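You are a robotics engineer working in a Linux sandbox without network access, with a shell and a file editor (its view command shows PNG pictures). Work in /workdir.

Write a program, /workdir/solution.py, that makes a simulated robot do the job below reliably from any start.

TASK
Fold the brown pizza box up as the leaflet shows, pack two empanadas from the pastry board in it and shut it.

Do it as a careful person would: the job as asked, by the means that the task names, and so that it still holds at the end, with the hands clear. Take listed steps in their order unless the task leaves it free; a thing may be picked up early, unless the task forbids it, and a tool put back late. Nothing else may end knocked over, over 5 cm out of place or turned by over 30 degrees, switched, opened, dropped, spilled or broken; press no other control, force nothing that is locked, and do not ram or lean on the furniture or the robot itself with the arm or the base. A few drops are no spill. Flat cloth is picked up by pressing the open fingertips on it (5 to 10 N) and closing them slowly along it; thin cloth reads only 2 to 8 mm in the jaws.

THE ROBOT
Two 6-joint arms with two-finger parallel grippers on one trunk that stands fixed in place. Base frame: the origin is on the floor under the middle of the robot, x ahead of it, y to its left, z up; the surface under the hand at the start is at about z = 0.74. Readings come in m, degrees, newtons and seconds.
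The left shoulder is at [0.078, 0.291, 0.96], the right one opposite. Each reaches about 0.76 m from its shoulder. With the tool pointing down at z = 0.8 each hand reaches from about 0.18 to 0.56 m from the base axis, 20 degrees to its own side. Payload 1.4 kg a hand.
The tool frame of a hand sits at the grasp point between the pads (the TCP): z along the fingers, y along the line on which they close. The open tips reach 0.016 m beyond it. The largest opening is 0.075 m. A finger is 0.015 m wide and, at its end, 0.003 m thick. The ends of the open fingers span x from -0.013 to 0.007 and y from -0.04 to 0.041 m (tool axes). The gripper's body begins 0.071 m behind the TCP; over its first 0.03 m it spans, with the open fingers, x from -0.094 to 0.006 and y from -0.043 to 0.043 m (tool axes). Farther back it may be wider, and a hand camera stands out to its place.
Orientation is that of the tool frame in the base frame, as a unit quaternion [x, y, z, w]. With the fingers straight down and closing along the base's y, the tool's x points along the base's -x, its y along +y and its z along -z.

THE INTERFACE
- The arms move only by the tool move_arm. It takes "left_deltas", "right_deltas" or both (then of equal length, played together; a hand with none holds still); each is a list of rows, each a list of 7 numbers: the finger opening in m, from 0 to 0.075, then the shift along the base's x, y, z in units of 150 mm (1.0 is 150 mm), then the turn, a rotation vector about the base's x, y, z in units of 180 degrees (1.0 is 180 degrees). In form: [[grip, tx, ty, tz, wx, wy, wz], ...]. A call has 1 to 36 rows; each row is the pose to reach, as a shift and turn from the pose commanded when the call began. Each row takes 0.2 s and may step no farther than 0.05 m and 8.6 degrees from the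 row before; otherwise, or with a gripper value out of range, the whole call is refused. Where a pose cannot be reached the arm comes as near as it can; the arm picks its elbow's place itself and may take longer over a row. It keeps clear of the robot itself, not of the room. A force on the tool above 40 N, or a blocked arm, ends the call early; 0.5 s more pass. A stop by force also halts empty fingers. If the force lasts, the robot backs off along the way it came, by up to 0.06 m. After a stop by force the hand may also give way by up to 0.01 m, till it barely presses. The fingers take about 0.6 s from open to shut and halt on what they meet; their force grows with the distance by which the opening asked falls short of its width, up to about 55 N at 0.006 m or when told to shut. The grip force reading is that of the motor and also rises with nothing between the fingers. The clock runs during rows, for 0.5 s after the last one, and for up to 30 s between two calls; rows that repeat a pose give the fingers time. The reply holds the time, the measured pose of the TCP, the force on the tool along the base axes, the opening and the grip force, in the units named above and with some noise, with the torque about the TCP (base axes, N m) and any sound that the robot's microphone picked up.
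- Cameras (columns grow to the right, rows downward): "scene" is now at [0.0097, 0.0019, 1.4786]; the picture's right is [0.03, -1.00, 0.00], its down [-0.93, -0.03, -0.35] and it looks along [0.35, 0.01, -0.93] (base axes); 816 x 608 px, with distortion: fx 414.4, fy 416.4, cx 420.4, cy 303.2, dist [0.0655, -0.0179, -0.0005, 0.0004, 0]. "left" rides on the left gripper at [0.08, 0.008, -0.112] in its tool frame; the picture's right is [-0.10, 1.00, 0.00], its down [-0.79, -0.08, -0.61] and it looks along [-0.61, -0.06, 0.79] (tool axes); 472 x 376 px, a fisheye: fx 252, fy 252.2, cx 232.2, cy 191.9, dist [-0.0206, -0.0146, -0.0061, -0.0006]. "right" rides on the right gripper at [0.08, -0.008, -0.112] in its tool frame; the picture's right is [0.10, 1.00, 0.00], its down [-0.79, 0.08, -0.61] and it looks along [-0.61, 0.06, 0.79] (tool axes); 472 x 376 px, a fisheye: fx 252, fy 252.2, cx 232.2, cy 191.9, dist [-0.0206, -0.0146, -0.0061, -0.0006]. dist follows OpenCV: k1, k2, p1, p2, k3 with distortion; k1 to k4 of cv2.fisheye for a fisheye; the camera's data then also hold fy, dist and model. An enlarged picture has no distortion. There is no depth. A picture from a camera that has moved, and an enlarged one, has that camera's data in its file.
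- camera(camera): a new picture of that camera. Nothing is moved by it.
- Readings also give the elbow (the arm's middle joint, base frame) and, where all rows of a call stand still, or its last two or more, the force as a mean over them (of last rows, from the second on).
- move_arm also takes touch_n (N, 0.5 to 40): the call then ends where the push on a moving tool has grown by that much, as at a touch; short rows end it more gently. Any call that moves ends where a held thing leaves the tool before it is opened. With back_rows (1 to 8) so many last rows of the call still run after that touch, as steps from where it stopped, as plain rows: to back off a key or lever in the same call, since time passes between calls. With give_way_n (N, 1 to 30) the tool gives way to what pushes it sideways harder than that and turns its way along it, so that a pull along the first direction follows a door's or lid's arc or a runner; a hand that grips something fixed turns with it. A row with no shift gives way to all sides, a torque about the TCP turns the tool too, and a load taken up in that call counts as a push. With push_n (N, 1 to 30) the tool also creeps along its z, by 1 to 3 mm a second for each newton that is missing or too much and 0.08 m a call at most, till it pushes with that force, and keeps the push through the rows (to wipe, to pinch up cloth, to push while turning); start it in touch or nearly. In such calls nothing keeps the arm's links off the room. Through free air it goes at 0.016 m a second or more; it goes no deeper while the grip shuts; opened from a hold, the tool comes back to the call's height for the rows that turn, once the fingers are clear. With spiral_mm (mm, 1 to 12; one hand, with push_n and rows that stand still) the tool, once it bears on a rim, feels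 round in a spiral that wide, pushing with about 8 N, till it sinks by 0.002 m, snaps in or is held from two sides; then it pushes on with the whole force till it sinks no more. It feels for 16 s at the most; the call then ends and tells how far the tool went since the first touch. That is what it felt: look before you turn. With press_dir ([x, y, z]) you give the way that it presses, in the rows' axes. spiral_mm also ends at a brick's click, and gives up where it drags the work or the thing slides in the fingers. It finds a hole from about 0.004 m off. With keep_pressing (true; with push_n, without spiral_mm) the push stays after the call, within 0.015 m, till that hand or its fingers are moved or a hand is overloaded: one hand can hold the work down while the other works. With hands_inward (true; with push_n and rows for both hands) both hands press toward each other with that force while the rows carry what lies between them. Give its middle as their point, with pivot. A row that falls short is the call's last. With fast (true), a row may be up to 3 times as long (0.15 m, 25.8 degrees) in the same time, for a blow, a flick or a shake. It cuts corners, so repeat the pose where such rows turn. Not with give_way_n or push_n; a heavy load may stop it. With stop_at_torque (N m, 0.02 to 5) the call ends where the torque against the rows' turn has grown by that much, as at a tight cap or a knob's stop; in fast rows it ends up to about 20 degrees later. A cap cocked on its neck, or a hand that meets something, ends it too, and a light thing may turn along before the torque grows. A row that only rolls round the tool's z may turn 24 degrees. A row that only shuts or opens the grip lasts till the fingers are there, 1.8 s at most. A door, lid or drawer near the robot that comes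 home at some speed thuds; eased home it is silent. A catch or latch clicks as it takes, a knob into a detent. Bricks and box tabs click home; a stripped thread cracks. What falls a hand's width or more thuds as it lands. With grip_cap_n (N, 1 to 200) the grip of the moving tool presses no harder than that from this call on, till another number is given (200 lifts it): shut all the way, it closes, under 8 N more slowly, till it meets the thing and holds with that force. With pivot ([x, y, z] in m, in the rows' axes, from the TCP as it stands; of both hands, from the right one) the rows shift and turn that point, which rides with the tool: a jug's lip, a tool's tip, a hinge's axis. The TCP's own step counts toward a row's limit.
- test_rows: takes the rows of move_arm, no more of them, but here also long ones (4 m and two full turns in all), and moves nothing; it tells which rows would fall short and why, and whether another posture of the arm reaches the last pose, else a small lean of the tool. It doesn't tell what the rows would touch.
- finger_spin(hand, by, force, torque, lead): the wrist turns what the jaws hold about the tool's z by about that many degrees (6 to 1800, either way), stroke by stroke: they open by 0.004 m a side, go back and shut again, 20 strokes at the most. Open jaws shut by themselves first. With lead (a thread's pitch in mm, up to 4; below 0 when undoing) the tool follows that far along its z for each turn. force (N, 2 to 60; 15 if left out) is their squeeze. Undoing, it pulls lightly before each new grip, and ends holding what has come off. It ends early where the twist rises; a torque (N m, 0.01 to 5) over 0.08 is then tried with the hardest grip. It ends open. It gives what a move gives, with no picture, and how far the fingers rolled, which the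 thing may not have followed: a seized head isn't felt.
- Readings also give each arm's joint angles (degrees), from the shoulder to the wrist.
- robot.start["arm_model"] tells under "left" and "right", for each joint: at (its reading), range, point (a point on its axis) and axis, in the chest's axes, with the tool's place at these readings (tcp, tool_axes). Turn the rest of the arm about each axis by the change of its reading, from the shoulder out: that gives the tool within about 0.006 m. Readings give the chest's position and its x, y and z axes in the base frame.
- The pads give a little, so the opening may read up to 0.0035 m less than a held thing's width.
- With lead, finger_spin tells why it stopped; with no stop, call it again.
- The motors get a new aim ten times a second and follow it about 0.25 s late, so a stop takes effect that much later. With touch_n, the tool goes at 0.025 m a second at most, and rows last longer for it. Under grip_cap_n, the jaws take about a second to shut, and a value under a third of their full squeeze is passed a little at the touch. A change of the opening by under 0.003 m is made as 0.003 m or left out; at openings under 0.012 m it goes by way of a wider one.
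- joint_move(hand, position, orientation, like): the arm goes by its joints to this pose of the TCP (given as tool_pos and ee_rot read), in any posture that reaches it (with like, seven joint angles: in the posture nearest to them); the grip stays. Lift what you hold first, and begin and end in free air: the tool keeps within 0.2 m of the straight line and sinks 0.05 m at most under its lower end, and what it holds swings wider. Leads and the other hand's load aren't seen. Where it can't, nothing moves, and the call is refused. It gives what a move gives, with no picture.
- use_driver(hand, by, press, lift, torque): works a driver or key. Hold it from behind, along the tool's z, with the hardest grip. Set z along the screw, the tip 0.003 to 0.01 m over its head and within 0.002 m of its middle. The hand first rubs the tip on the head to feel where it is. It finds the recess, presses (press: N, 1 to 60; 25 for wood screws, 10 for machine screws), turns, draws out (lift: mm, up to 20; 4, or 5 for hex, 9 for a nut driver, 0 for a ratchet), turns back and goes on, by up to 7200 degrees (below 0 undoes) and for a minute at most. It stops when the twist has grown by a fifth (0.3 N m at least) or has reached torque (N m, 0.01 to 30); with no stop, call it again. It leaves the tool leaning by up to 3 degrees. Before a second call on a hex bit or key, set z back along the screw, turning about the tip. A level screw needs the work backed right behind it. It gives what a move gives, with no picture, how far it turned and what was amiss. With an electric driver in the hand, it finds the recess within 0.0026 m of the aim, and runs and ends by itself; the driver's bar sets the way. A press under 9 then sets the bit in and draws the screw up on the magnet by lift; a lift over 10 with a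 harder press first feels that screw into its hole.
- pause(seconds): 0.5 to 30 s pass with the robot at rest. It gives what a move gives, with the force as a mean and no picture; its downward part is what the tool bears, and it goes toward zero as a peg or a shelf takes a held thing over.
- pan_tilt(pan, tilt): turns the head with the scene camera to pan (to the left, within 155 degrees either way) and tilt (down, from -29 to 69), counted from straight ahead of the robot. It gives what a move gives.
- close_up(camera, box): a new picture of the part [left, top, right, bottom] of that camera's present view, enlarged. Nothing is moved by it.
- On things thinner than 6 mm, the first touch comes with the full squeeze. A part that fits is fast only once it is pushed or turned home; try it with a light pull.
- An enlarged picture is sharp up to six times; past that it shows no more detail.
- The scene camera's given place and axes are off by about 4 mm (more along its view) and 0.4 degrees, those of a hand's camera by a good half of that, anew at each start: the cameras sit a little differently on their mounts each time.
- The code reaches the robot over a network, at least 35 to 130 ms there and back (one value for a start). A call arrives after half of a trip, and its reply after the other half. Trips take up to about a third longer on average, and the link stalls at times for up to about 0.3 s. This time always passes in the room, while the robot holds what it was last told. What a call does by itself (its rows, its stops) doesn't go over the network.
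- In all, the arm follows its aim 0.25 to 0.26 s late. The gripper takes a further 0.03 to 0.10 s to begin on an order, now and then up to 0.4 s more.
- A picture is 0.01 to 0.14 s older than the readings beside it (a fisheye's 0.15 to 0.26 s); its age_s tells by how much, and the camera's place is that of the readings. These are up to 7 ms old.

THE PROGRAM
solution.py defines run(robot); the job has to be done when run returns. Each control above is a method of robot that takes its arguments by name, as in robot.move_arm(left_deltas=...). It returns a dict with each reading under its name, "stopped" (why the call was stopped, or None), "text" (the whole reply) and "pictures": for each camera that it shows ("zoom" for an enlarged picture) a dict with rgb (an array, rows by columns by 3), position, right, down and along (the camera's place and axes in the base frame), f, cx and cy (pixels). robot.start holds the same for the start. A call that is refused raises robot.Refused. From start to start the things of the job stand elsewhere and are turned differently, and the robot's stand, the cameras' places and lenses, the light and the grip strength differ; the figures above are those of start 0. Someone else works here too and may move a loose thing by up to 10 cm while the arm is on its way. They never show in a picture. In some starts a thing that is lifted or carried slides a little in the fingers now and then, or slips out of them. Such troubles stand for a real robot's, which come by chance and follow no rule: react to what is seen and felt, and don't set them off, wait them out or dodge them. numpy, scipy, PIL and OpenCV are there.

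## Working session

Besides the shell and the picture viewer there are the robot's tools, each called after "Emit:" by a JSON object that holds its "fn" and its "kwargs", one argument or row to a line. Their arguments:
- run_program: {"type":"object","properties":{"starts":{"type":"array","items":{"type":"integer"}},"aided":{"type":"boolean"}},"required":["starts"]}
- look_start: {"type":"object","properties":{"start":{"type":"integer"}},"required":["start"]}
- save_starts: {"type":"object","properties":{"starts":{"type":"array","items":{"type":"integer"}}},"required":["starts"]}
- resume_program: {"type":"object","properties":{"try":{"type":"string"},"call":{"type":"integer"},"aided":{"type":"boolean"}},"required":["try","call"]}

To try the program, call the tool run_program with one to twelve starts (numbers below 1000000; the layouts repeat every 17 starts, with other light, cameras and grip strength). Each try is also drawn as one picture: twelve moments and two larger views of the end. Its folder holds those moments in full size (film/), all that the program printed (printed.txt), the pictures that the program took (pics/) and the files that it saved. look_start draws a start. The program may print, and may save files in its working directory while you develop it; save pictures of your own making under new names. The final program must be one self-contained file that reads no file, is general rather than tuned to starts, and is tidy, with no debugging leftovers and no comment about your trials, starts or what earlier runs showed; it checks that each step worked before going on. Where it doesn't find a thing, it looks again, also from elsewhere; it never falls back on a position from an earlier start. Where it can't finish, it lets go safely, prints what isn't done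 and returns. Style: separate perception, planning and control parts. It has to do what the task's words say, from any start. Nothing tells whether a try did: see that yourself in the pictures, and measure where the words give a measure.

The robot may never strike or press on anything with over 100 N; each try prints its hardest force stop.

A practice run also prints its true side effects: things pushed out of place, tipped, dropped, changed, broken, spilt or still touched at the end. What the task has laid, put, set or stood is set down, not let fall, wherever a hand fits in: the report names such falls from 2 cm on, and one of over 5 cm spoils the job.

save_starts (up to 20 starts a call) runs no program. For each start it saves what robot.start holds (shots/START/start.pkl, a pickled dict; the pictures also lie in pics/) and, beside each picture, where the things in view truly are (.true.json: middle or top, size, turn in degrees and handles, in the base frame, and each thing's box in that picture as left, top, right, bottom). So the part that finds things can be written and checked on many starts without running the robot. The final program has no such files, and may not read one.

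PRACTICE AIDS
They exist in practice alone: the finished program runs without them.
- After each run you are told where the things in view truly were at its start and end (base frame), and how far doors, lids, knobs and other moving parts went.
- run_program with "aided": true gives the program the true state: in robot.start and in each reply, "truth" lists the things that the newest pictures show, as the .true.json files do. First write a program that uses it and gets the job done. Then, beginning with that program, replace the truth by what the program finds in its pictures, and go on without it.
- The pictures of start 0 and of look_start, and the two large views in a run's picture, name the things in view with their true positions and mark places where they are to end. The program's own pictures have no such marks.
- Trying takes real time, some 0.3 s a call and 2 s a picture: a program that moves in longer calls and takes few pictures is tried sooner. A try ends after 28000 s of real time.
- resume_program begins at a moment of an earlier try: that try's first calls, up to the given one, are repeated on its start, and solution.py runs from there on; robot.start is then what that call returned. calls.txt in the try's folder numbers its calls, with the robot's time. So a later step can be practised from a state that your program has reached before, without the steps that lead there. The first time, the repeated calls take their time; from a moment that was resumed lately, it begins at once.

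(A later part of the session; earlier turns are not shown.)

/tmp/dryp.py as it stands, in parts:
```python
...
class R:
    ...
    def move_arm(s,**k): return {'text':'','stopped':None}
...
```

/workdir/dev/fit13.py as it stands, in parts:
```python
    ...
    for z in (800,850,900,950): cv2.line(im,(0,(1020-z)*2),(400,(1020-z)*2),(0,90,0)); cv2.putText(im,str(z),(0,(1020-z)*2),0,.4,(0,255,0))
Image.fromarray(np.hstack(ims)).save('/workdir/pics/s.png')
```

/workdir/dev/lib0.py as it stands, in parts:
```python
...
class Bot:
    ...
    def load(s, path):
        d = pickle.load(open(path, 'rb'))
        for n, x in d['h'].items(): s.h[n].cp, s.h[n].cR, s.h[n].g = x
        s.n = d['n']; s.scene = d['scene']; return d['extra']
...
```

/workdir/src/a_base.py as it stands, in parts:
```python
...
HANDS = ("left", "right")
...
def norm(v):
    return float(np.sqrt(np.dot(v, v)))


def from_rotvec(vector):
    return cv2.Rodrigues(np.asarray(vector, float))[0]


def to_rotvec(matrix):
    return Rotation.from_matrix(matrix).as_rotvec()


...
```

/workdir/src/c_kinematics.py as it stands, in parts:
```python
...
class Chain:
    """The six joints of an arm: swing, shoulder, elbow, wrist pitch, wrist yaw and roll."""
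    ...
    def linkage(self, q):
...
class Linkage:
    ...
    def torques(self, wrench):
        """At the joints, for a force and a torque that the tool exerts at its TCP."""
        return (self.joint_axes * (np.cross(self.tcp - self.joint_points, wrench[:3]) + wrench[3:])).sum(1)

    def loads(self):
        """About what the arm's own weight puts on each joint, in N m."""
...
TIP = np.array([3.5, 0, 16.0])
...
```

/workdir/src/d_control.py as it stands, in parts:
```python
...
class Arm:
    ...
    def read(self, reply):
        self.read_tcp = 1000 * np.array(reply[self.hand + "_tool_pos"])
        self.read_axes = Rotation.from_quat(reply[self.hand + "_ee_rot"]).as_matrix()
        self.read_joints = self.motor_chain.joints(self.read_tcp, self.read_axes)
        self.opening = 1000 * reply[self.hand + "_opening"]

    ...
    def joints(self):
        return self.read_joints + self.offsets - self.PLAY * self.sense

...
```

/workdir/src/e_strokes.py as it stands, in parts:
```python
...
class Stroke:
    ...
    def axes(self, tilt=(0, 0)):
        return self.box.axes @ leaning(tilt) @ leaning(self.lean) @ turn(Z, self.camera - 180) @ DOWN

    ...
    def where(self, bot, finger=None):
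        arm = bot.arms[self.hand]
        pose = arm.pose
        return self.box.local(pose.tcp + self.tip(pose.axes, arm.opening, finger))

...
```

```bash
cd /workdir && grep -v sighting runs/077_start45/log.txt | tail -12 | cut -c1-330; grep -h -E "SB|TEXT|STOP" runs/077_start16/log.txt runs/077_start39/log.txt | cut -c1-260 | head; tail -5 runs/077_start45/calls.txt
cat > dev/fit10.py <<'E'
exec(open('/workdir/dev/env.py').read())
sets=[]
for st in (16,39,45):
    data,start=pickle.load(open(f'/workdir/runs/077_start{st}/probe.pkl','rb'))
    for hand in HANDS:
        D=[d for d in data if d['hand']==hand]
        if D: sets.append((st,hand,Chain(start,hand),D))
if __name__=='__main__':
  for st,hand,ch,D in sets:
    print(st,hand,len(D),sum(d['sight'] is not None for d in D))
    if st==16:
      for d in D:
        if d['tag'] in('hold1','hold2','hold3'):
            L=ch.linkage(d['read']); tq=L.torques(d['goal'][2])/1000
            print('  ',d['tag'],d['goal'][2][2],'tip',L.tcp+L.axes@TIP,'tau',tq, 'true-read',np.degrees(ch.joints(*d['sight'][1:])-d['read']) if d['sight'] else '', d['sight'][1]+d['sight'][2]@TIP if d['sight'] else '')
E
python3 dev/fit10.py
```

```text
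248 307s    Hold l tip [  57.9 -142.1    0.4] goal [  64 -148    3] F [  0   0 -15] o0  
254 315s LOOK [398.5 128.5  30. ]  
257 318s GLANCE LEFT [396.3 128.2  29.5]  
259 321s    Hold l tip [-39.9 106.9   7.7] goal [-37 105   3] F [ 0  0 -4] o0  
262 323s    Hold l tip [-39.5 106.    5.5] goal [-37 105   3] F [  0   0 -15] o0  
265 325s    Hold l tip [-39.  104.9   2.9] goal [-37 105   3] F [  0   0 -30] o0  
268 327s    Hold l tip [-60.  138.8  33.7] goal [-37 105   3] F [  0   0 -15] o0  
270 327s TEXT left hand would fall short: row 4, 5, 6, 7, 8 (row 4: joint 4 at its end (1 is at the shoulder); short by 0.018 m and 0.0 degrees; no clear posture reaches the last pose from here; it does with the to
271 327s TEXT left hand would fall short: row 4, 5, 6, 7, 8 (row 4: joint 4 at its end (1 is at the shoulder); short by 0.01 m and 1.0 degrees; no clear posture reaches the last pose from here; it does with the too
272 327s TEXT left hand would fall short: row 4, 5, 6, 7, 8 (row 4: joint 4 at its end (1 is at the shoulder); short by 0.038 m and 3.0 degrees; no clear posture reaches the last pose from here; it does with the to
273 327s TEXT left hand would fall short: row 5, 6, 7, 8, 9 (row 5: joint 4 at its end (1 is at the shoulder); short by 0.01 m and 0.0 degrees; no clear posture reaches the last pose from here; it does with the too
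276 331s TEXT left hand would fall short: row 1, 2, 3, 4, 5, 6, 7, 8, 9, 10, 11 (row 1: joint 4 at its end (1 is at the shoulder); short by 0.022 m and 5.0 degrees; no clear posture reaches the last pose from here;
169 227s TEXT left hand would fall short: row 24, 25 (row 24: the arm would meet the robot's body; short by 0.01 m and 3.0 degrees; no clear posture reaches the last pose from here; it does with the tool turned by 
169 227s SB left hand would fall short: row 24, 25 (row 24: the arm would meet the robot's body; short by 0.01 m and 3.0 degrees; no clear posture reaches the last pose from here; it does with the tool turned by [6.0, 13.0, 4.0] degrees about the base axes)
93 111s TEXT left hand would fall short: row 32, 33, 34, 35 (row 32: joint 6 at its end (1 is at the shoulder); short by 0.004 m and 159.0 degrees; another posture of the arm reaches the last pose)
93 111s SB left hand would fall short: row 32, 33, 34, 35 (row 32: joint 6 at its end (1 is at the shoulder); short by 0.004 m and 159.0 degrees; another posture of the arm reaches the last pose)
102 123s TEXT left hand would fall short: row 27, 28, 29, 30 (row 27: joint 6 at its end (1 is at the shoulder); short by 0.006 m and 153.0 degrees; another posture of the arm reaches the last pose)
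102 123s SB left hand would fall short: row 27, 28, 29, 30 (row 27: joint 6 at its end (1 is at the shoulder); short by 0.006 m and 153.0 degrees; another posture of the arm reaches the last pose)
272 327.9 s test_rows
273 328.0 s test_rows
274 328.2 s test_rows
275 330.6 s move_arm
276 330.9 s test_rows
16 left 46 45
   hold1 -4.0 tip [439.1 386.7 746.1] tau [ 0.   1.4  0.7 -0.2  0.3 -0. ] true-read [-1.8 -1.3  1.2 -0.   2.   1.1] [436.8 378.9 748. ]
   hold1 -15.0 tip [438.3 388.  744.4] tau [ 0.   5.4  2.4 -0.6  1.1 -0. ] true-read [-1.8 -1.4  1.1  0.2  1.7  1.2] [437.1 379.2 748.2]
   hold1 -30.0 tip [433.4 387.  737.8] tau [ 0.  10.7  4.7 -1.4  2.2 -0.1] true-read [-1.9 -2.2  0.8  0.3  1.4  1.2] [436.7 379.1 747.7]
   hold1 -15.0 tip [438.3 387.9 744.1] tau [ 0.   5.4  2.4 -0.6  1.1 -0. ] true-read [-1.8 -1.5  1.3  0.   1.7  1.1] [436.6 379.1 748. ]
   hold2 -4.0 tip [401.8 336.1 739.7] tau [ 0.   1.3  0.7 -0.  -0.2  0. ] true-read [-1.4 -0.6 -0.6  1.2  2.2  0.1] [404.5 334.3 747.1]
   hold2 -15.0 tip [400.9 335.3 738.1] tau [ 0.   4.8  2.5 -0.1 -0.8  0.1] true-read [-1.4 -0.7 -0.6  1.2  2.6  0.2] [404.4 334.6 746.8]
   hold2 -30.0 tip [394.9 335.  732.5] tau [ 0.   9.4  4.8 -0.3 -1.7  0.2] true-read [-1.5 -1.5 -1.   1.1  2.8  0.2] [404.4 334.3 746.6]
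   hold2 -15.0 tip [401.  335.2 738.1] tau [ 0.   4.8  2.5 -0.1 -0.8  0.1] true-read [-1.4 -0.8 -0.6  1.1  2.6  0.2] [404.5 334.3 746.9]
   hold3 -4.0 tip [458.1 212.7 742.6] tau [ 0.   1.5  0.7 -0.3  0.1  0. ] true-read [-1.6 -0.2 -1.   1.1  2.   0.9] [458.8 207.7 746.8]
   hold3 -15.0 tip [458.7 213.3 740.8] tau [ 0.   5.8  2.5 -0.9  0.4  0.2] true-read [-1.6 -0.4 -1.   1.4  1.9  0.8] [459.3 208.1 746.6]
   hold3 -30.0 tip [455.8 213.9 734.8] tau [ 0.  11.5  4.8 -2.   0.8  0.3] true-read [-1.6 -1.2 -1.   1.6  1.9  0.9] [459.1 208.1 746.7]
   hold3 -15.0 tip [458.6 213.1 740.5] tau [ 0.   5.8  2.5 -0.9  0.4  0.2] true-read [-1.6 -0.4 -0.9  1.3  1.9  0.8] [458.9 207.9 746.4]
16 right 46 45
   hold1 -4.0 tip [413.4  37.4 748.9] tau [ 0.   1.8  1.   0.1 -0.3  0.1] true-read [ 0.   0.8 -1.8  3.  -2.1  3.9] [414.7  27.9 745.2]
   hold1 -15.0 tip [413.2  36.3 745.7] tau [ 0.   6.9  3.6  0.2 -1.2  0.3] true-read [ 0.   0.4 -1.6  2.9 -1.6  3.8] [414.5  28.  745.1]
   hold1 -30.0 tip [409.5  33.2 736.9] tau [ 0.  13.7  6.9  0.3 -2.3  0.6] true-read [-0.  -0.5 -1.8  2.9 -1.4  3.7] [414.6  28.2 744.6]
   hold1 -15.0 tip [413.2  36.5 745.4] tau [ 0.   6.9  3.6  0.2 -1.2  0.3] true-read [-0.   0.3 -1.5  2.8 -1.6  3.8] [414.5  28.  744.8]
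   hold2 -4.0 tip [344.5  60.3 749. ] tau [ 0.   1.7  1.   0.1 -0.3  0. ] true-read [-0.2  1.6 -3.3  3.7 -2.2  3.8] [349.   52.9 746. ]
   hold2 -15.0 tip [344.2  58.8 746.2] tau [ 0.   6.5  3.6  0.5 -1.   0.1] true-read [-0.2  1.3 -3.3  3.7 -1.9  3.7] [349.1  52.7 745.5]
   hold2 -30.0 tip [338.7  54.2 737.3] tau [ 0.  12.7  6.9  0.8 -2.1  0.2] true-read [-0.3  0.3 -3.6  3.4 -1.7  3.6] [349.   52.8 745.8]
   hold2 -15.0 tip [344.   58.6 746.1] tau [ 0.   6.5  3.6  0.5 -1.   0.1] true-read [-0.2  1.3 -3.3  3.6 -1.9  3.7] [349.2  52.6 745.7]
   hold3 -4.0 tip [346.4 158.9 751.5] tau [ 0.   2.1  1.3  0.4 -0.   0.1] true-read [-0.5  1.5 -2.2  2.4 -2.4  4.5] [353.9 148.4 744.2]
   hold3 -15.0 tip [343.6 156.8 747.5] tau [ 0.   7.8  4.6  1.4 -0.1  0.2] true-read [-0.6  1.2 -2.2  1.9 -2.6  4.4] [354.1 148.3 744.3]
   hold3 -30.0 tip [337.9 152.6 735.9] tau [ 0.  15.3  9.   2.6 -0.2  0.5] true-read [-0.9  0.1 -2.5  1.8 -2.7  4.2] [354.3 148.5 743.9]
   hold3 -15.0 tip [343.2 157.1 747.2] tau [ 0.   7.8  4.6  1.4 -0.1  0.2] true-read [-0.7  1.2 -2.2  1.9 -2.5  4.4] [353.9 148.8 744.2]
39 left 46 45
39 right 46 46
45 left 46 45
```

```bash
cd /workdir && cat > solution.py <<'E'
def run(robot):
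    print(robot.start["text"][:1500], robot.start["stopped"])
E
cat > dev/fit11.py <<'E'
__name__='x'
exec(open('/workdir/dev/fit10.py').read())
import matplotlib; matplotlib.use('Agg'); import matplotlib.pyplot as plt
fig,ax=plt.subplots(len(sets),6,figsize=(15,9))
for i,(st,hand,ch,D) in enumerate(sets):
    F=[d for d in D if d['tag']=='free' and d['sight']]
    Q=np.array([d['read'] for d in F]); Qc=Q-Q.mean(0)
    def mis(x):
        out=[]
        for d,c in zip(F,Qc):
            p=ch.linkage(d['read']+x[:6]+x[15:21]*c+x[21:27]*c*c)
            out+=[d['sight'][1]-p.tcp-p.axes@x[6:9]-x[12:15],170*to_rotvec(d['sight'][2]@(p.axes@from_rotvec(x[9:12])).T)]
        return np.concatenate(out)
    sp=np.r_[[.04]*6,[2.5]*3,[.004]*3,[3]*3,[.05]*12]
    x=least_squares(lambda x:np.r_[mis(x),.7*x/sp],np.zeros(27),x_scale=sp,loss='soft_l1',f_scale=1.5).x
    print(st,hand,'rms',np.sqrt(np.median(mis(x).reshape(-1,6)**2,0))*1.48,'mount',x[6:9],'foot',x[12:15],'gain%',100*x[15:21],'quad',100*x[21:])
    T=[]
    for d in F:
        R=d['sight'][2]@from_rotvec(-x[9:12]); T.append(ch.joints(d['sight'][1]-R@x[6:9]-x[12:15],R))
    E=np.degrees(np.array(T)-Q); S=np.array([d['sense'] for d in F])
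    for j in range(6): ax[i,j].scatter(np.degrees(Q[:,j]),E[:,j],c=np.where(S[:,j]>0,'r','b'),s=9); m=np.median(E[:,j]); ax[i,j].set_ylim(m-2,m+2); ax[i,j].tick_params(labelsize=7)
plt.tight_layout(); plt.savefig('/workdir/pics/s.png',dpi=80)
E
python3 dev/fit11.py
```

```text
Traceback (most recent call last):
  File "/workdir/dev/fit11.py", line 3, in <module>
    import matplotlib; matplotlib.use('Agg'); import matplotlib.pyplot as plt
    ^^^^^^^^^^^^^^^^^
ModuleNotFoundError: No module named 'matplotlib'
```

Emit:
{"fn": "resume_program", "kwargs": {
  "try": "077_start45",
  "call": 265
}}

```text
start 45: the program ran to its end; ended at 325 s after 0 calls; force stops 0; side effects: empanada box back is still touched; picture: runs/078_start45/film.png
truly, at the start (base frame, m): brown pizza box middle [0.399, 0.126, 0.741], turned 29.0 degrees; empanada middle [0.435, -0.274, 0.769], turned 57.0 degrees; brown pizza box inside top [0.399, 0.128, 0.743], turned 29.0 degrees; empanada middle [0.362, -0.216, 0.769], turned 45.0 degrees; brown pizza box back wall middle [0.351, 0.212, 0.741], turned to -0.0 degrees (shut 90.0, open 0.0); pastry board middle [0.398, -0.245, 0.747], turned 52.0 degrees; brown pizza box left back ear middle [0.262, 0.161, 0.741], turned to 0.0 degrees (shut 90.0, open 0.0); brown pizza box left side middle [0.31, 0.076, 0.741], turned to 0.0 degrees (shut 90.0, open 0.0); brown pizza box right back ear middle [0.441, 0.262, 0.741], turned to 0.0 degrees (shut 90.0, open 0.0); brown pizza box lid middle [0.305, 0.293, 0.741], turned to -0.0 degrees (shut 90.0, open 0.0); brown pizza box right side middle [0.489, 0.177, 0.741], turned to 0.0 degrees (shut 90.0, open 0.0); brown pizza box left lid wing middle [0.223, 0.249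, 0.741], turned to 0.0 degrees (shut 90.0, open 0.0); brown pizza box front wall middle [0.448, 0.041, 0.741], turned to -0.0 degrees (shut 90.0, open 0.0); brown pizza box right lid wing middle [0.385, 0.341, 0.741], turned to 0.0 degrees (shut 90.0, open 0.0); brown pizza box left front ear middle [0.359, -0.012, 0.741], turned to -0.0 degrees (shut 90.0, open 0.0); brown pizza box wall top middle [0.46, 0.019, 0.741], turned to -0.0 degrees (shut 90.0, open 0.0)
truly, at the end (base frame, m): brown pizza box middle [0.402, 0.124, 0.742], turned 30.0 degrees; empanada middle [0.435, -0.274, 0.769], turned 57.0 degrees; brown pizza box inside top [0.401, 0.126, 0.743], turned 30.0 degrees; empanada middle [0.362, -0.216, 0.769], turned 45.0 degrees; brown pizza box back wall middle [0.354, 0.21, 0.741], turned to -0.0 degrees (shut 90.0, open 0.0); brown pizza box left back ear middle [0.265, 0.158, 0.742], turned to 0.0 degrees (shut 90.0, open 0.0); brown pizza box lid middle [0.308, 0.29, 0.742], turned to 0.2 degrees (shut 90.0, open 0.0); brown pizza box left lid wing middle [0.225, 0.247, 0.742], turned to 0.0 degrees (shut 90.0, open 0.0); brown pizza box left side middle [0.313, 0.073, 0.742], turned to 0.0 degrees (shut 90.0, open 0.0); brown pizza box right back ear middle [0.443, 0.26, 0.742], turned to 0.0 degrees (shut 90.0, open 0.0); brown pizza box right lid wing middle [0.387, 0.339, 0.742], turned to 0.1 degrees (shut 90.0, open 0.0); brown pizza box right side middle [0.492, 0.175, 0.742], turned to 0.0 degrees (shut 90.0, open 0.0); brown pizza box lid flap middle [0.264, 0.367, 0.742], turned to 0.1 degrees (shut 90.0, open 0.0); brown pizza box front wall middle [0.451, 0.039, 0.742], turned to -0.0 degrees (shut 90.0, open 0.0); brown pizza box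 left front ear middle [0.362, -0.014, 0.742], turned to 0.0 degrees (shut 90.0, open 0.0); brown pizza box wall top middle [0.463, 0.017, 0.742], turned to -0.2 degrees (shut 90.0, open 0.0)
truly, parts that move: brown pizza box back wall turns from 90 (shut) to 0 (open) degrees: -0 at the start, -0 to -0 on the way, -0 at the end; brown pizza box left back ear turns from 90 (shut) to 0 (open) degrees: 0 at the start, 0 to 0 on the way, 0 at the end; brown pizza box left side turns from 90 (shut) to 0 (open) degrees: 0 at the start, 0 to 0 on the way, 0 at the end; brown pizza box right back ear turns from 90 (shut) to 0 (open) degrees: 0 at the start, 0 to 0 on the way, 0 at the end; brown pizza box lid turns from 90 (shut) to 0 (open) degrees: -0 at the start, -0 to 0.2 on the way, 0.2 at the end; brown pizza box right side turns from 90 (shut) to 0 (open) degrees: 0 at the start, 0 to 0 on the way, 0 at the end; brown pizza box left lid wing turns from 90 (shut) to 0 (open) degrees: 0 at the start, 0 to 0 on the way, 0 at the end; brown pizza box front wall turns from 90 (shut) to 0 (open) degrees: -0 at the start, -0 to -0 on the way, -0 at the end
clock: 324.7
left_tool_pos: [0.322, 0.1882, 0.7527]
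left_ee_rot: [0.366, 0.898, 0.041, -0.24]
left_contact_force: [-6.5, 3.5, 33.6]
left_wrist_torque: [-0.06, 0.08, 0.13]
left_opening: 0.0
left_grip_force: 35.4
left_joint angles: [27.0, 56.5, 0.0, 87.0, 64.6, 92.3, -16.8]
left_elbow: [0.2739, 0.1909, 1.106]
right_tool_pos: [0.2546, -0.447, 0.9762]
right_ee_rot: [0.007, 1.0, 0.004, -0.006]
right_contact_force: [5.1, -2.1, 2.9]
right_wrist_torque: [0.02, -0.06, 0.04]
right_opening: 0.0
right_grip_force: 32.7
right_joint angles: [-31.7, 2.6, 0.0, 103.0, 75.3, 90.1, -30.9]
right_elbow: [0.087, -0.3171, 1.2241]
left joints allow a turn about the tool's z of: [100.0, -140.0]
chest position: [-0.0003, -0.0001, 0.96]
chest axes: [[1.0, 0.0, 0.0004], [0.0, 1.0, 0.0002], [-0.0004, -0.0002, 1.0]]
head pan, tilt: [15.0, 62.0] None
```

```bash
cd /workdir && cat > /tmp/t.py <<'E'
__name__='x'
exec(open('/workdir/dev/fit10.py').read())
rows=[]
for st,hand,ch,D in sets:
    for i,d in enumerate(D):
        if d['goal'][2][2]==-30:
            a,b=ch.linkage(d['cmd']),ch.linkage(d['read']); n=D[i+1]; c,e=ch.linkage(n['cmd']),ch.linkage(n['read'])
            rows.append((round(norm(a.tcp-b.tcp)),round(np.degrees(norm(to_rotvec(a.axes@b.axes.T)))),st,hand,d['tag'],a.tcp-b.tcp,'step',c.tcp-a.tcp,'moved',e.tcp-b.tcp))
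for r in sorted(rows,key=lambda r:-r[0])[:8]+[r for r in rows if r[2]==45][-1:]+sorted(rows,key=lambda r:-r[1])[:4]: print(*r)
E
python3 /tmp/t.py
python3 - <<'E'
s=open('/workdir/dev/fit11.py').read()
s=s.replace("import matplotlib; matplotlib.use('Agg'); import matplotlib.pyplot as plt\nfig,ax=plt.subplots(len(sets),6,figsize=(15,9))","img=np.full((5*130,6*190,3),255,'u1')")
s=s[:s.index("    for j in range(6): ax")]+'''    for j in range(6):
        cv2.rectangle(img,(j*190,i*130),(j*190+189,i*130+129),(0,0,0)); q=np.degrees(Q[:,j]); m=np.median(E[:,j])
        cv2.putText(img,f"{q.min():.0f}..{q.max():.0f} m{m:.1f}",(j*190+3,i*130+12),0,.4,(0,0,0))
        for a,b,c in zip(q,E[:,j],S[:,j]): cv2.circle(img,(int(j*190+5+180*(a-q.min())/np.ptp(q)),int(i*130+65-np.clip(b-m,-2,2)*32)),2,(0,0,255) if c>0 else (255,0,0),-1)
cv2.imwrite('/workdir/pics/s.png',img)
'''
open('/workdir/dev/fit11.py','w').write(s)
E
python3 dev/fit11.py
```

```text
203 31 39 right hold4 [-102.6 -111.8 -134.1] step [53.8 61.  53.4] moved [ 4.2  4.9 10.6]
192 29 16 right hold5 [ -74.8 -126.9 -123.5] step [43.4 68.2 51.7] moved [ 5.3  4.6 11.5]
191 31 16 right hold3 [ -85.  -130.9 -109.7] step [46.  71.7 45.2] moved [ 5.1  4.2 11.1]
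173 27 39 right hold2 [-103.1  -88.  -107.5] step [54.3 49.7 44.9] moved [5.6 3.1 9.5]
171 25 45 left hold4 [-103.2   70.6 -116. ] step [ 59.1 -36.1  47.1] moved [ 6.5 -2.6 10.4]
167 27 16 right hold4 [ -50.1 -113.9 -111.2] step [27.7 64.8 49.5] moved [4.6 4.6 9.9]
165 29 39 right hold1 [-103.3 -100.2  -79.9] step [54.4 55.3 30.6] moved [5.8 4.9 8. ]
158 28 45 left hold1 [-103.8   93.2  -73.4] step [ 57.2 -48.7  27.5] moved [ 5.5 -2.4  7.2]
124 23 45 left hold5 [ 71.8 -43.1 -91.4] step [-34.7  21.9  37.4] moved [-33.5  19.2  27.7]
191 31 16 right hold3 [ -85.  -130.9 -109.7] step [46.  71.7 45.2] moved [ 5.1  4.2 11.1]
203 31 39 right hold4 [-102.6 -111.8 -134.1] step [53.8 61.  53.4] moved [ 4.2  4.9 10.6]
192 29 16 right hold5 [ -74.8 -126.9 -123.5] step [43.4 68.2 51.7] moved [ 5.3  4.6 11.5]
165 29 39 right hold1 [-103.3 -100.2  -79.9] step [54.4 55.3 30.6] moved [5.8 4.9 8. ]
16 left rms [3.2 1.4 0.6 0.9 0.6 2.3] mount [ 2.9  1.5 -5.5] foot [  2.  -11.1  -0.6] gain% [-0.4  0.3  0.3 -0.9 -0.8 -0.1] quad [ 0.4 -1.2  0.9 -1.1 -4.8 -0. ]
16 right rms [1.2 1.1 1.2 0.5 0.9 1.1] mount [ 3.5  2.4 -2.9] foot [11.2  1.8  1.6] gain% [-1.4 -1.7 -1.6 -2.  -0.7 -0.4] quad [ 0.6  1.6  0.3 -0.8 -0.6 -0.1]
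39 left rms [0.7 1.  1.  0.8 1.1 0.8] mount [-0.8  1.1 -5.6] foot [20.4  3.8 -2.6] gain% [-1.1 -0.9 -2.1 -2.7 -0.9 -0.3] quad [ 0.3  1.4  0.7 -0.5 -0.5  0.1]
39 right rms [1.2 1.2 1.4 0.9 0.6 1. ] mount [ 0.8  1.8 -0.9] foot [ 0.8  3.4 -0.2] gain% [-1.2 -1.  -1.7 -2.8 -1.  -0.6] quad [ 1.1  0.4  0.2  1.8 -0.6  0.4]
45 left rms [0.7 1.5 0.8 1.  0.7 1.1] mount [-0.2  3.2 -5. ] foot [ 2.9  2.  -4.8] gain% [-0.8 -1.  -1.4 -2.   0.1 -0.3] quad [-0.6 -0.8  0.4  0.4  0.2 -0.2]
```

View /workdir/pics/s.png

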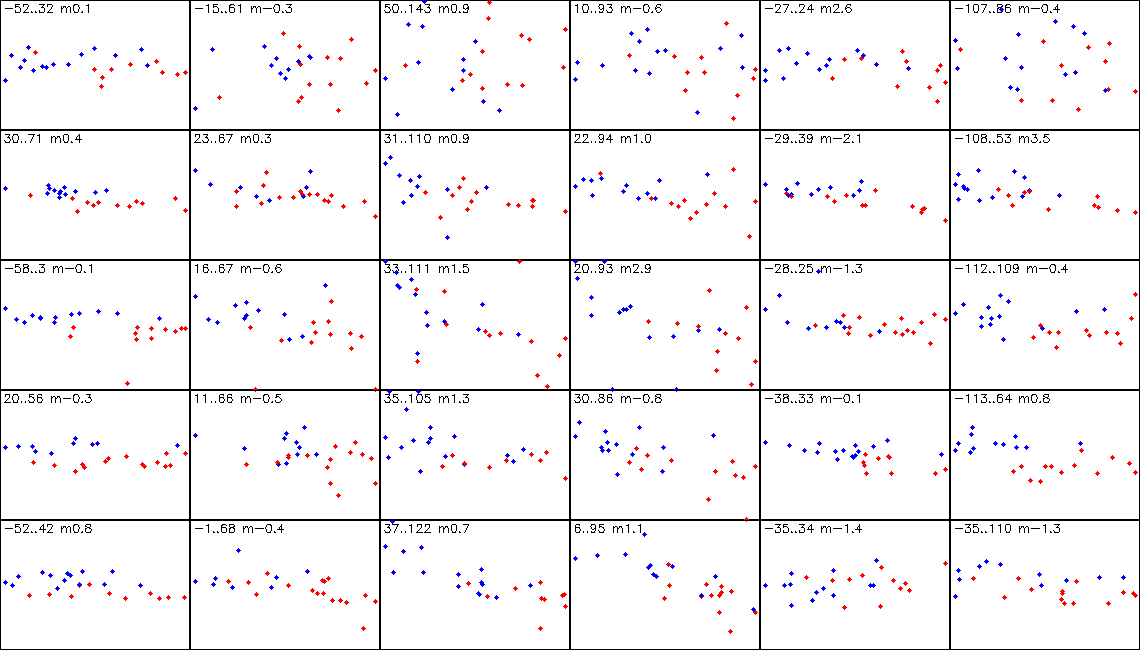

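Emit:
{"fn": "resume_program", "kwargs": {
  "try": "077_start45",
  "call": 268
}}

```text
start 45: the program ran to its end; ended at 327 s after 0 calls; force stops 0; side effects: none; picture: runs/079_start45/film.png
truly, at the start (base frame, m): brown pizza box middle [0.399, 0.126, 0.741], turned 29.0 degrees; empanada middle [0.435, -0.274, 0.769], turned 57.0 degrees; brown pizza box inside top [0.399, 0.128, 0.743], turned 29.0 degrees; empanada middle [0.362, -0.216, 0.769], turned 45.0 degrees; brown pizza box back wall middle [0.351, 0.212, 0.741], turned to -0.0 degrees (shut 90.0, open 0.0); pastry board middle [0.398, -0.245, 0.747], turned 52.0 degrees; brown pizza box left back ear middle [0.262, 0.161, 0.741], turned to 0.0 degrees (shut 90.0, open 0.0); brown pizza box left side middle [0.31, 0.076, 0.741], turned to 0.0 degrees (shut 90.0, open 0.0); brown pizza box right back ear middle [0.441, 0.262, 0.741], turned to 0.0 degrees (shut 90.0, open 0.0); brown pizza box lid middle [0.305, 0.293, 0.741], turned to -0.0 degrees (shut 90.0, open 0.0); brown pizza box right side middle [0.489, 0.177, 0.741], turned to 0.0 degrees (shut 90.0, open 0.0); brown pizza box left lid wing middle [0.223, 0.249, 0.741], turned to 0.0 degrees (shut 90.0, open 0.0); brown pizza box front wall middle [0.448, 0.041, 0.741], turned to -0.0 degrees (shut 90.0, open 0.0); brown pizza box right lid wing middle [0.385, 0.341, 0.741], turned to 0.0 degrees (shut 90.0, open 0.0); brown pizza box left front ear middle [0.359, -0.012, 0.741], turned to -0.0 degrees (shut 90.0, open 0.0); brown pizza box wall top middle [0.46, 0.019, 0.741], turned to -0.0 degrees (shut 90.0, open 0.0)
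truly, at the end (base frame, m): brown pizza box middle [0.402, 0.124, 0.742], turned 30.0 degrees; empanada middle [0.435, -0.274, 0.769], turned 57.0 degrees; brown pizza box inside top [0.401, 0.126, 0.743], turned 30.0 degrees; empanada middle [0.362, -0.216, 0.769], turned 45.0 degrees; brown pizza box left back ear middle [0.264, 0.158, 0.742], turned to 0.0 degrees (shut 90.0, open 0.0); brown pizza box back wall middle [0.353, 0.21, 0.742], turned to 0.0 degrees (shut 90.0, open 0.0); brown pizza box left lid wing middle [0.225, 0.247, 0.742], turned to 0.0 degrees (shut 90.0, open 0.0); brown pizza box lid middle [0.307, 0.291, 0.741], turned to 0.0 degrees (shut 90.0, open 0.0); brown pizza box left side middle [0.312, 0.073, 0.742], turned to 0.0 degrees (shut 90.0, open 0.0); brown pizza box right back ear middle [0.443, 0.26, 0.742], turned to 0.0 degrees (shut 90.0, open 0.0); brown pizza box lid flap middle [0.263, 0.368, 0.742], turned to 0.1 degrees (shut 90.0, open 0.0); brown pizza box right lid wing middle [0.387, 0.339, 0.742], turned to 0.1 degrees (shut 90.0, open 0.0); brown pizza box right side middle [0.492, 0.176, 0.742], turned to 0.0 degrees (shut 90.0, open 0.0); brown pizza box front wall middle [0.45, 0.039, 0.742], turned to -0.0 degrees (shut 90.0, open 0.0); brown pizza box left front ear middle [0.362, -0.014, 0.742], turned to 0.0 degrees (shut 90.0, open 0.0); ring nut middle [0.31, -0.54, 0.75], turned 180.0 degrees
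truly, parts that move: brown pizza box back wall turns from 90 (shut) to 0 (open) degrees: -0 at the start, -0 to -0 on the way, 0 at the end; brown pizza box left back ear turns from 90 (shut) to 0 (open) degrees: 0 at the start, 0 to 0 on the way, 0 at the end; brown pizza box left side turns from 90 (shut) to 0 (open) degrees: 0 at the start, 0 to 0 on the way, 0 at the end; brown pizza box right back ear turns from 90 (shut) to 0 (open) degrees: 0 at the start, 0 to 0 on the way, 0 at the end; brown pizza box lid turns from 90 (shut) to 0 (open) degrees: -0 at the start, -0 to 0.2 on the way, 0 at the end; brown pizza box right side turns from 90 (shut) to 0 (open) degrees: 0 at the start, 0 to 0 on the way, 0 at the end; brown pizza box left lid wing turns from 90 (shut) to 0 (open) degrees: 0 at the start, 0 to 0 on the way, 0 at the end; brown pizza box front wall turns from 90 (shut) to 0 (open) degrees: -0 at the start, -0 to -0 on the way, -0 at the end
clock: 327.1
left_tool_pos: [0.2885, 0.2074, 0.7802]
left_ee_rot: [0.355, 0.873, 0.05, -0.329]
left_contact_force: [3.9, -2.5, -3.3]
left_wrist_torque: [-0.17, -0.02, -0.01]
left_opening: 0.0
left_grip_force: 35.4
left_joint angles: [26.8, 56.1, 0.0, 88.9, 73.7, 92.6, -16.6]
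left_elbow: [0.2739, 0.1919, 1.107]
right_tool_pos: [0.2553, -0.4468, 0.976]
right_ee_rot: [0.005, 1.0, 0.005, -0.006]
right_contact_force: [0.0, 0.3, 1.1]
right_wrist_torque: [-0.01, 0.0, 0.01]
right_opening: 0.0
right_grip_force: 32.7
right_joint angles: [-31.6, 2.7, 0.0, 102.9, 75.2, 90.0, -31.0]
right_elbow: [0.087, -0.3171, 1.2241]
left joints allow a turn about the tool's z of: [100.0, -140.0]
chest position: [0.0, 0.0001, 0.96]
chest axes: [[1.0, 0.0, 0.0], [0.0, 1.0, 0.0], [0.0, 0.0, 1.0]]
head pan, tilt: [15.0, 62.0] None
```

```bash
cd /workdir && cat > dev/fit12.py <<'E'
__name__='x'
exec(open('/workdir/dev/fit10.py').read())
from scipy.sparse import lil_matrix
np.set_printoptions(precision=2)
S=[]
for st,hand,ch,D in sets:
    F=[d for d in D if d['sight']]
    if st==45: F=F[:-1]
    for d in F:
        L=ch.linkage(d['read']); d['g']=L.loads(); d['e']=-L.torques(d['goal'][2])/1000
    S.append((st,hand,ch,F))
def give(d,p):
    t=d['g']*p[12]+d['e']; w=np.tanh(t/p[13:19]+p[19]*d['sense']*-1)
    return np.radians(p[:6]*t+p[6:12]*w)
def mis(ch,F,x,p):
    out=[]
    for d in F:
        l=ch.linkage(d['read']+x[:6]+give(d,p)*(1+x[15]))
        out+=[d['sight'][1]-l.tcp-l.axes@x[6:9]-x[12:15],170*to_rotvec(d['sight'][2]@(l.axes@from_rotvec(x[9:12])).T)]
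    return np.concatenate(out)
sp=np.r_[[.04]*6,[2.5]*3,[.004]*3,[3]*3,.3]
p0=np.r_[.06,.06,.06,.15,.15,.15, .2,.25,.25,.25,.25,.6, 1, .5,.7,.7,.2,.2,.1,1.5]
psp=np.r_[[.05]*3,[.1]*3,[.3]*6,.3,.2,.3,.3,.08,.08,.04,.7]
X=[np.zeros(16) for _ in S]; p=p0
for it in range(1):
    X=[least_squares(lambda x:np.r_[mis(s[2],s[3],x,p),.7*x/sp],x,x_scale=sp,loss='soft_l1',f_scale=1,max_nfev=25).x for s,x in zip(S,X)]
    def allm(z): return np.concatenate([np.r_[mis(s[2],s[3],z[20+16*i:36+16*i],z[:20]),.7*z[20+16*i:36+16*i]/sp] for i,s in enumerate(S)]+[(z[:20]-p0)/psp])
    z=np.r_[p,np.concatenate(X)]; J=lil_matrix((len(allm(z)),len(z))); J[:,:20]=1; r=0
    for i,s in enumerate(S): n=6*len(s[3])+16; J[r:r+n,20+16*i:36+16*i]=1; r+=n
    z=least_squares(allm,z,jac_sparsity=J,x_scale=np.r_[psp,np.tile(sp,len(S))],loss='cauchy',f_scale=1.5,max_nfev=30).x
    p=z[:20]; X=z[20:].reshape(-1,16)
print('flex',p[:6],'play',p[6:12],'g',p[12],'width',p[13:])
for s,x in zip(S,X):
    m=mis(s[2],s[3],x,p).reshape(-1,6); free=np.array([d['tag']=='free' for d in s[3]])
    print(s[0],s[1],'free',np.median(abs(m[free]),0)*1.48,'held',np.median(abs(m[~free]),0)*1.48,'scale',x[15].round(2),'mount',x[6:9],'foot',x[12:15])
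    print('    ',np.linalg.norm(m[:,:3],axis=1).round().astype(int))
E
time python3 dev/fit12.py
```

```text
flex [0.06 0.06 0.06 0.15 0.15 0.15] play [0.27 0.29 0.22 0.27 0.25 0.55] g 1.0556721214266314 width [0.5  0.7  0.69 0.2  0.2  0.1  1.49]
16 left free [2.31 1.54 0.65 0.89 1.02 1.42] held [0.9  0.72 0.46 0.46 0.27 1.58] scale -0.21 mount [ 2.99  2.13 -4.71] foot [ 5.32 -8.03 -1.71]
     [ 1  2  3  2  1  1  1  2  3  1  2  1  1  6  3  6  7  6  2  7 10  9  5  5  5  1  2  2  1  1  1  0  1  1  1  3  2  1  1  0  1  2  0  1  1]
16 right free [0.61 1.02 1.36 0.99 0.59 0.92] held [0.63 2.   2.65 0.83 0.94 0.69] scale -0.31 mount [ 3.35  2.71 -3.84] foot [10.91  4.95  0.19]
     [  2   2   1   2   2   5   3   1   2   1   1   1   2   1   1   0   2   3   1   3   1   2   2   1   1   2   2   3   2   1   1   3   1   3   5   6   5   1   2   2   2 180  31  21  33]
39 left free [1.35 0.71 1.38 1.06 1.28 0.85] held [2.18 1.49 2.47 0.74 0.72 1.74] scale -0.19 mount [-0.4   0.89 -5.72] foot [22.01  4.08  1.04]
     [ 1  3  2  2  2  3  3  3  2 28  1  3  2  1  1  3  2  1  1  2  1 10  3  3  3  1  1  4  4  4  2  3  5  3  3  1  2  2  3  5  5  2  2  3  2]
39 right free [0.87 1.32 1.72 0.89 0.73 0.65] held [0.44 1.64 1.09 0.8  0.49 1.3 ] scale -0.3 mount [ 1.61  2.07 -1.29] foot [0.95 3.37 0.93]
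     [ 1  4  4  1  4  1  0  4  1  0  4  3  4  4  3  1  1  1  2  1  3  1  6  1  2  3  1  3  3  3  2  1  3  2  1  0 10  0  2  4  2  3  1  1  2  1]
45 left free [1.25 0.48 1.02 1.54 1.01 0.5 ] held [1.41 2.23 0.78 1.86 1.1  0.64] scale -0.25 mount [ 0.45  2.56 -3.87] foot [ 5.76  2.93 -1.93]
     [2 2 1 1 1 1 1 3 2 3 2 1 1 2 2 1 2 1 1 1 2 1 1 4 2 1 3 3 3 2 2 3 2 2 1 2 1 3 5 5 5 1 1 2]
real	0m34.982s
user	0m35.030s
sys	0m0.116s
```

```bash
cd /workdir && cat > solution.py <<'E'
import numpy as np
def run(robot):
    def show(t,r): print(t, r.get("left_tool_pos"), r.get("left_contact_force"), r.get("stopped"), [l for l in r["text"].splitlines() if ":" not in l[:32]][:3])
    show("cam",robot.camera(camera="left"))
    show("pause",robot.pause(seconds=1))
    show("zero",robot.move_arm(left_deltas=[[0,0,0,0,0,0,0]]*2))
    step=np.array([-34.7,21.9,37.4])/150; w=np.array([0.47,0.88,0])*11.5/180
    for k in (0.02,0.1,0.3):
        show(k,robot.move_arm(left_deltas=[[0,*(k*step),*(k*w)]]*2))
E
```

```text
(no output)
```

Emit:
{"fn": "resume_program", "kwargs": {
  "try": "077_start45",
  "call": 265
}}

```text
start 45: the program ran to its end; ended at 331 s after 6 calls; force stops 0; side effects: none; picture: runs/080_start45/film.png
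truly, at the start (base frame, m): brown pizza box middle [0.399, 0.126, 0.741], turned 29.0 degrees; empanada middle [0.435, -0.274, 0.769], turned 57.0 degrees; brown pizza box inside top [0.399, 0.128, 0.743], turned 29.0 degrees; empanada middle [0.362, -0.216, 0.769], turned 45.0 degrees; brown pizza box back wall middle [0.351, 0.212, 0.741], turned to -0.0 degrees (shut 90.0, open 0.0); pastry board middle [0.398, -0.245, 0.747], turned 52.0 degrees; brown pizza box left back ear middle [0.262, 0.161, 0.741], turned to 0.0 degrees (shut 90.0, open 0.0); brown pizza box left side middle [0.31, 0.076, 0.741], turned to 0.0 degrees (shut 90.0, open 0.0); brown pizza box right back ear middle [0.441, 0.262, 0.741], turned to 0.0 degrees (shut 90.0, open 0.0); brown pizza box lid middle [0.305, 0.293, 0.741], turned to -0.0 degrees (shut 90.0, open 0.0); brown pizza box right side middle [0.489, 0.177, 0.741], turned to 0.0 degrees (shut 90.0, open 0.0); brown pizza box left lid wing middle [0.223, 0.249, 0.741], turned to 0.0 degrees (shut 90.0, open 0.0); brown pizza box front wall middle [0.448, 0.041, 0.741], turned to -0.0 degrees (shut 90.0, open 0.0); brown pizza box right lid wing middle [0.385, 0.341, 0.741], turned to 0.0 degrees (shut 90.0, open 0.0); brown pizza box left front ear middle [0.359, -0.012, 0.741], turned to -0.0 degrees (shut 90.0, open 0.0); brown pizza box wall top middle [0.46, 0.019, 0.741], turned to -0.0 degrees (shut 90.0, open 0.0)
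truly, at the end (base frame, m): brown pizza box middle [0.402, 0.124, 0.742], turned 30.0 degrees; empanada middle [0.435, -0.274, 0.769], turned 57.0 degrees; brown pizza box inside top [0.401, 0.126, 0.743], turned 30.0 degrees; empanada middle [0.362, -0.216, 0.769], turned 45.0 degrees; brown pizza box back wall middle [0.353, 0.21, 0.742], turned to 0.0 degrees (shut 90.0, open 0.0); brown pizza box left back ear middle [0.264, 0.158, 0.742], turned to 0.0 degrees (shut 90.0, open 0.0); brown pizza box lid middle [0.307, 0.291, 0.741], turned to 0.0 degrees (shut 90.0, open 0.0); brown pizza box left lid wing middle [0.225, 0.247, 0.742], turned to 0.0 degrees (shut 90.0, open 0.0); brown pizza box left side middle [0.312, 0.073, 0.742], turned to 0.0 degrees (shut 90.0, open 0.0); brown pizza box right back ear middle [0.443, 0.26, 0.742], turned to 0.0 degrees (shut 90.0, open 0.0); brown pizza box right lid wing middle [0.387, 0.339, 0.742], turned to 0.1 degrees (shut 90.0, open 0.0); brown pizza box right side middle [0.492, 0.175, 0.742], turned to 0.0 degrees (shut 90.0, open 0.0); brown pizza box lid flap middle [0.264, 0.368, 0.742], turned to 0.1 degrees (shut 90.0, open 0.0); brown pizza box front wall middle [0.45, 0.039, 0.742], turned to -0.0 degrees (shut 90.0, open 0.0); brown pizza box left front ear middle [0.362, -0.014, 0.742], turned to 0.0 degrees (shut 90.0, open 0.0); brown pizza box wall top middle [0.463, 0.017, 0.742], turned to -0.2 degrees (shut 90.0, open 0.0)
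truly, parts that move: brown pizza box back wall turns from 90 (shut) to 0 (open) degrees: -0 at the start, -0 to -0 on the way, 0 at the end; brown pizza box left back ear turns from 90 (shut) to 0 (open) degrees: 0 at the start, 0 to 0 on the way, 0 at the end; brown pizza box left side turns from 90 (shut) to 0 (open) degrees: 0 at the start, 0 to 0 on the way, 0 at the end; brown pizza box right back ear turns from 90 (shut) to 0 (open) degrees: 0 at the start, 0 to 0 on the way, 0 at the end; brown pizza box lid turns from 90 (shut) to 0 (open) degrees: -0 at the start, -0 to 0.2 on the way, 0 at the end; brown pizza box right side turns from 90 (shut) to 0 (open) degrees: 0 at the start, 0 to 0 on the way, 0 at the end; brown pizza box left lid wing turns from 90 (shut) to 0 (open) degrees: 0 at the start, 0 to 0 on the way, 0 at the end; brown pizza box front wall turns from 90 (shut) to 0 (open) degrees: -0 at the start, -0 to -0 on the way, -0 at the end
cam None None None ['taken']
pause [0.3192, 0.19, 0.7589] [0.7, -0.1, 3.3] None []
zero [0.3192, 0.19, 0.7589] [0.7, 0.0, 2.8] None ["left joints allow a turn about the tool's z of: [100.0, -140.0]"]
0.02 [0.3193, 0.1901, 0.7589] [2.7, -1.1, 2.1] None ["left joints allow a turn about the tool's z of: [100.0, -140.0]"]
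0.1 [0.3192, 0.1903, 0.7591] [2.5, -1.6, 1.6] None ["left joints allow a turn about the tool's z of: [100.0, -140.0]"]
0.3 [0.3129, 0.1936, 0.7654] [2.2, -1.3, -1.0] None ["left joints allow a turn about the tool's z of: [100.0, -140.0]"]
```

```bash
cd /workdir
cat > /tmp/t.py <<'E'
__name__='x'
exec(open('/workdir/dev/fit10.py').read())
np.set_printoptions(precision=1)
for st,hand,ch,D in sets: print(st,hand,ch.base,np.array(ch.lengths),ch.wrist,np.degrees(ch.limits[[2,3,5]]).ravel())
for st,hand,ch,D in sets: print(st,hand,[tuple(d['box'].round(1).tolist()) for d in D[::9]])
E
python3 /tmp/t.py; grep -h -E "offsets|blank" runs/077*/log.txt | cut -c1-130
```

```text
16 left [ 60.  300.  959.9] [ 20.  264.  252.3  73.9] [ -44.1   -0.  -166.3] [   8.   161.2  -74.2  101.8 -118.   118. ]
16 right [  60.  -300.   959.9] [ 20.  264.  252.2  74. ] [ -44.    -0.  -166.3] [   8.   161.2  -74.2  101.8 -118.   118. ]
39 left [ 60.1 300.  960.2] [ 20.  264.  252.3  74. ] [ -44.     0.  -166.3] [   8.   161.3  -74.3  101.7 -118.   118. ]
39 right [  60.1 -300.   960.2] [ 20.  264.  252.2  74. ] [ -44.    -0.  -166.3] [   8.   161.2  -74.2  101.8 -118.   118. ]
45 left [ 60.  300.1 960. ] [ 20.  264.  252.2  74. ] [ -44.     0.1 -166.3] [   8.   161.3  -74.2  101.8 -118.   118. ]
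16 left [(389.2, 149.3, -6.2), (389.2, 149.3, -6.2), (389.2, 149.3, -6.2), (394.6, 150.1, -7.5), (394.6, 150.3, -7.5), (394.6, 150.3, -7.5)]
16 right [(394.6, 150.3, -7.5), (394.6, 150.3, -7.5), (394.6, 150.3, -7.5), (394.6, 150.3, -7.5), (394.2, 150.1, -7.6), (394.2, 150.4, -7.6)]
39 left [(466.0, 66.8, -13.3), (466.0, 66.8, -13.3), (466.0, 66.8, -13.3), (466.0, 66.8, -13.3), (466.8, 66.5, -13.2), (468.5, 66.8, -13.2)]
39 right [(468.5, 66.8, -13.2), (468.5, 66.8, -13.2), (468.5, 66.8, -13.2), (468.5, 67.0, -13.2), (468.5, 67.0, -13.2), (469.0, 67.5, -13.3)]
45 left [(395.7, 130.6, 29.8), (395.7, 130.6, 29.8), (395.7, 130.6, 29.8), (395.7, 130.6, 29.8), (396.2, 130.1, 29.8), (398.5, 128.5, 30.0)]
7 8s blank [388.7 149.   -6.2] ((0.984417460147641), (1.0)) 309 [-1.7 -2.  -0.8]
30 38s left offsets [-0.8 -0.5  1.  -0.7  2.5 -0.1] mount [ 3.   2.1 -0.8] foot [ 5.1 -5.4  3.1] misfits [-0.4 -0.2  0.5 -0.3 -0.2
35 45s left offsets [-0.7 -0.3  1.  -0.8  2.5 -0.1] mount [ 3.1  2.1 -3.3] foot [ 4.7 -5.4  1.6] misfits [-0.4 -0.2  0.5 -0.3 -0.2
64 82s right offsets [ 0.3  2.2 -2.1  2.  -2.1  3.6] mount [ 4.1  1.  -3.2] foot [ 6.  -2.2  1.6] misfits [ 0.1  0.2  0.9  0.1 -0.
69 90s right offsets [ 0.3  2.2 -2.7  2.6 -2.1  3.7] mount [ 4.6  0.7 -0.1] foot [ 5.4 -2.9  2.7] misfits [-0.   0.5  0.8  0.1 -0.
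7 5s blank [465.2  66.8 -13.3] ((0.9861540636042403), (1.0)) 292 [-3.9 -1.9 -2. ]
30 33s left offsets [ 0.6  2.3 -3.7  5.3 -1.2 -0.8] mount [ 1.1 -0.1 -0.4] foot [8.6 2.7 1.2] misfits [-0.2  0.1 -0.8 -0.7  0.2 -2
35 40s left offsets [ 0.6  2.3 -3.7  5.2 -1.2 -0.8] mount [ 1.1 -0.1 -1. ] foot [8.5 2.7 1. ] misfits [-0.2  0.1 -0.8 -0.7  0.2 -2
64 75s right offsets [-0.5  1.7 -1.5 -0.1 -0.1  0.9] mount [ 0.6  0.8 -0.4] foot [-5.9  1.3  4. ] misfits [-0.6 -0.1 -0.4 -0.3  0.
69 82s right offsets [-0.5  1.7 -1.7  0.  -0.1  0.9] mount [0.9 0.7 0.8] foot [-6.   1.   4.5] misfits [-0.7  0.  -0.5 -0.3  0.5  
7 7s blank [395.  130.6  29.7] ((0.9803346868320599), (0.984943917662228)) 264 [-0.8 -3.2  0.2]
28 31s left offsets [ 0.8  0.2 -0.5  1.5 -1.4 -1.2] mount [ 1.   3.3 -0.1] foot [ 0.9  3.6 -0.1] misfits [ 0.  -0.1 -0.3 -0.2 -0.2
33 38s left offsets [ 0.8  0.2 -0.5  1.5 -1.4 -1.2] mount [ 1.1  3.3 -1.1] foot [ 0.8  3.5 -1. ] misfits [ 0.  -0.1 -0.3 -0.2 -0.2
58 71s right offsets [ 0.3  1.4 -1.8  0.1 -0.3 -1.2] mount [ 1.9  0.7 -3.7] foot [-4.  -0.7  1.1] misfits [-0.1  0.3 -1.8 -0.3 -0.
63 79s right offsets [ 0.3  1.5 -2.2  0.5 -0.3 -1.2] mount [ 2.   0.6 -2.3] foot [-4.2 -1.1  1.2] misfits [-0.2  0.5 -1.9 -0.3 -0.
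```

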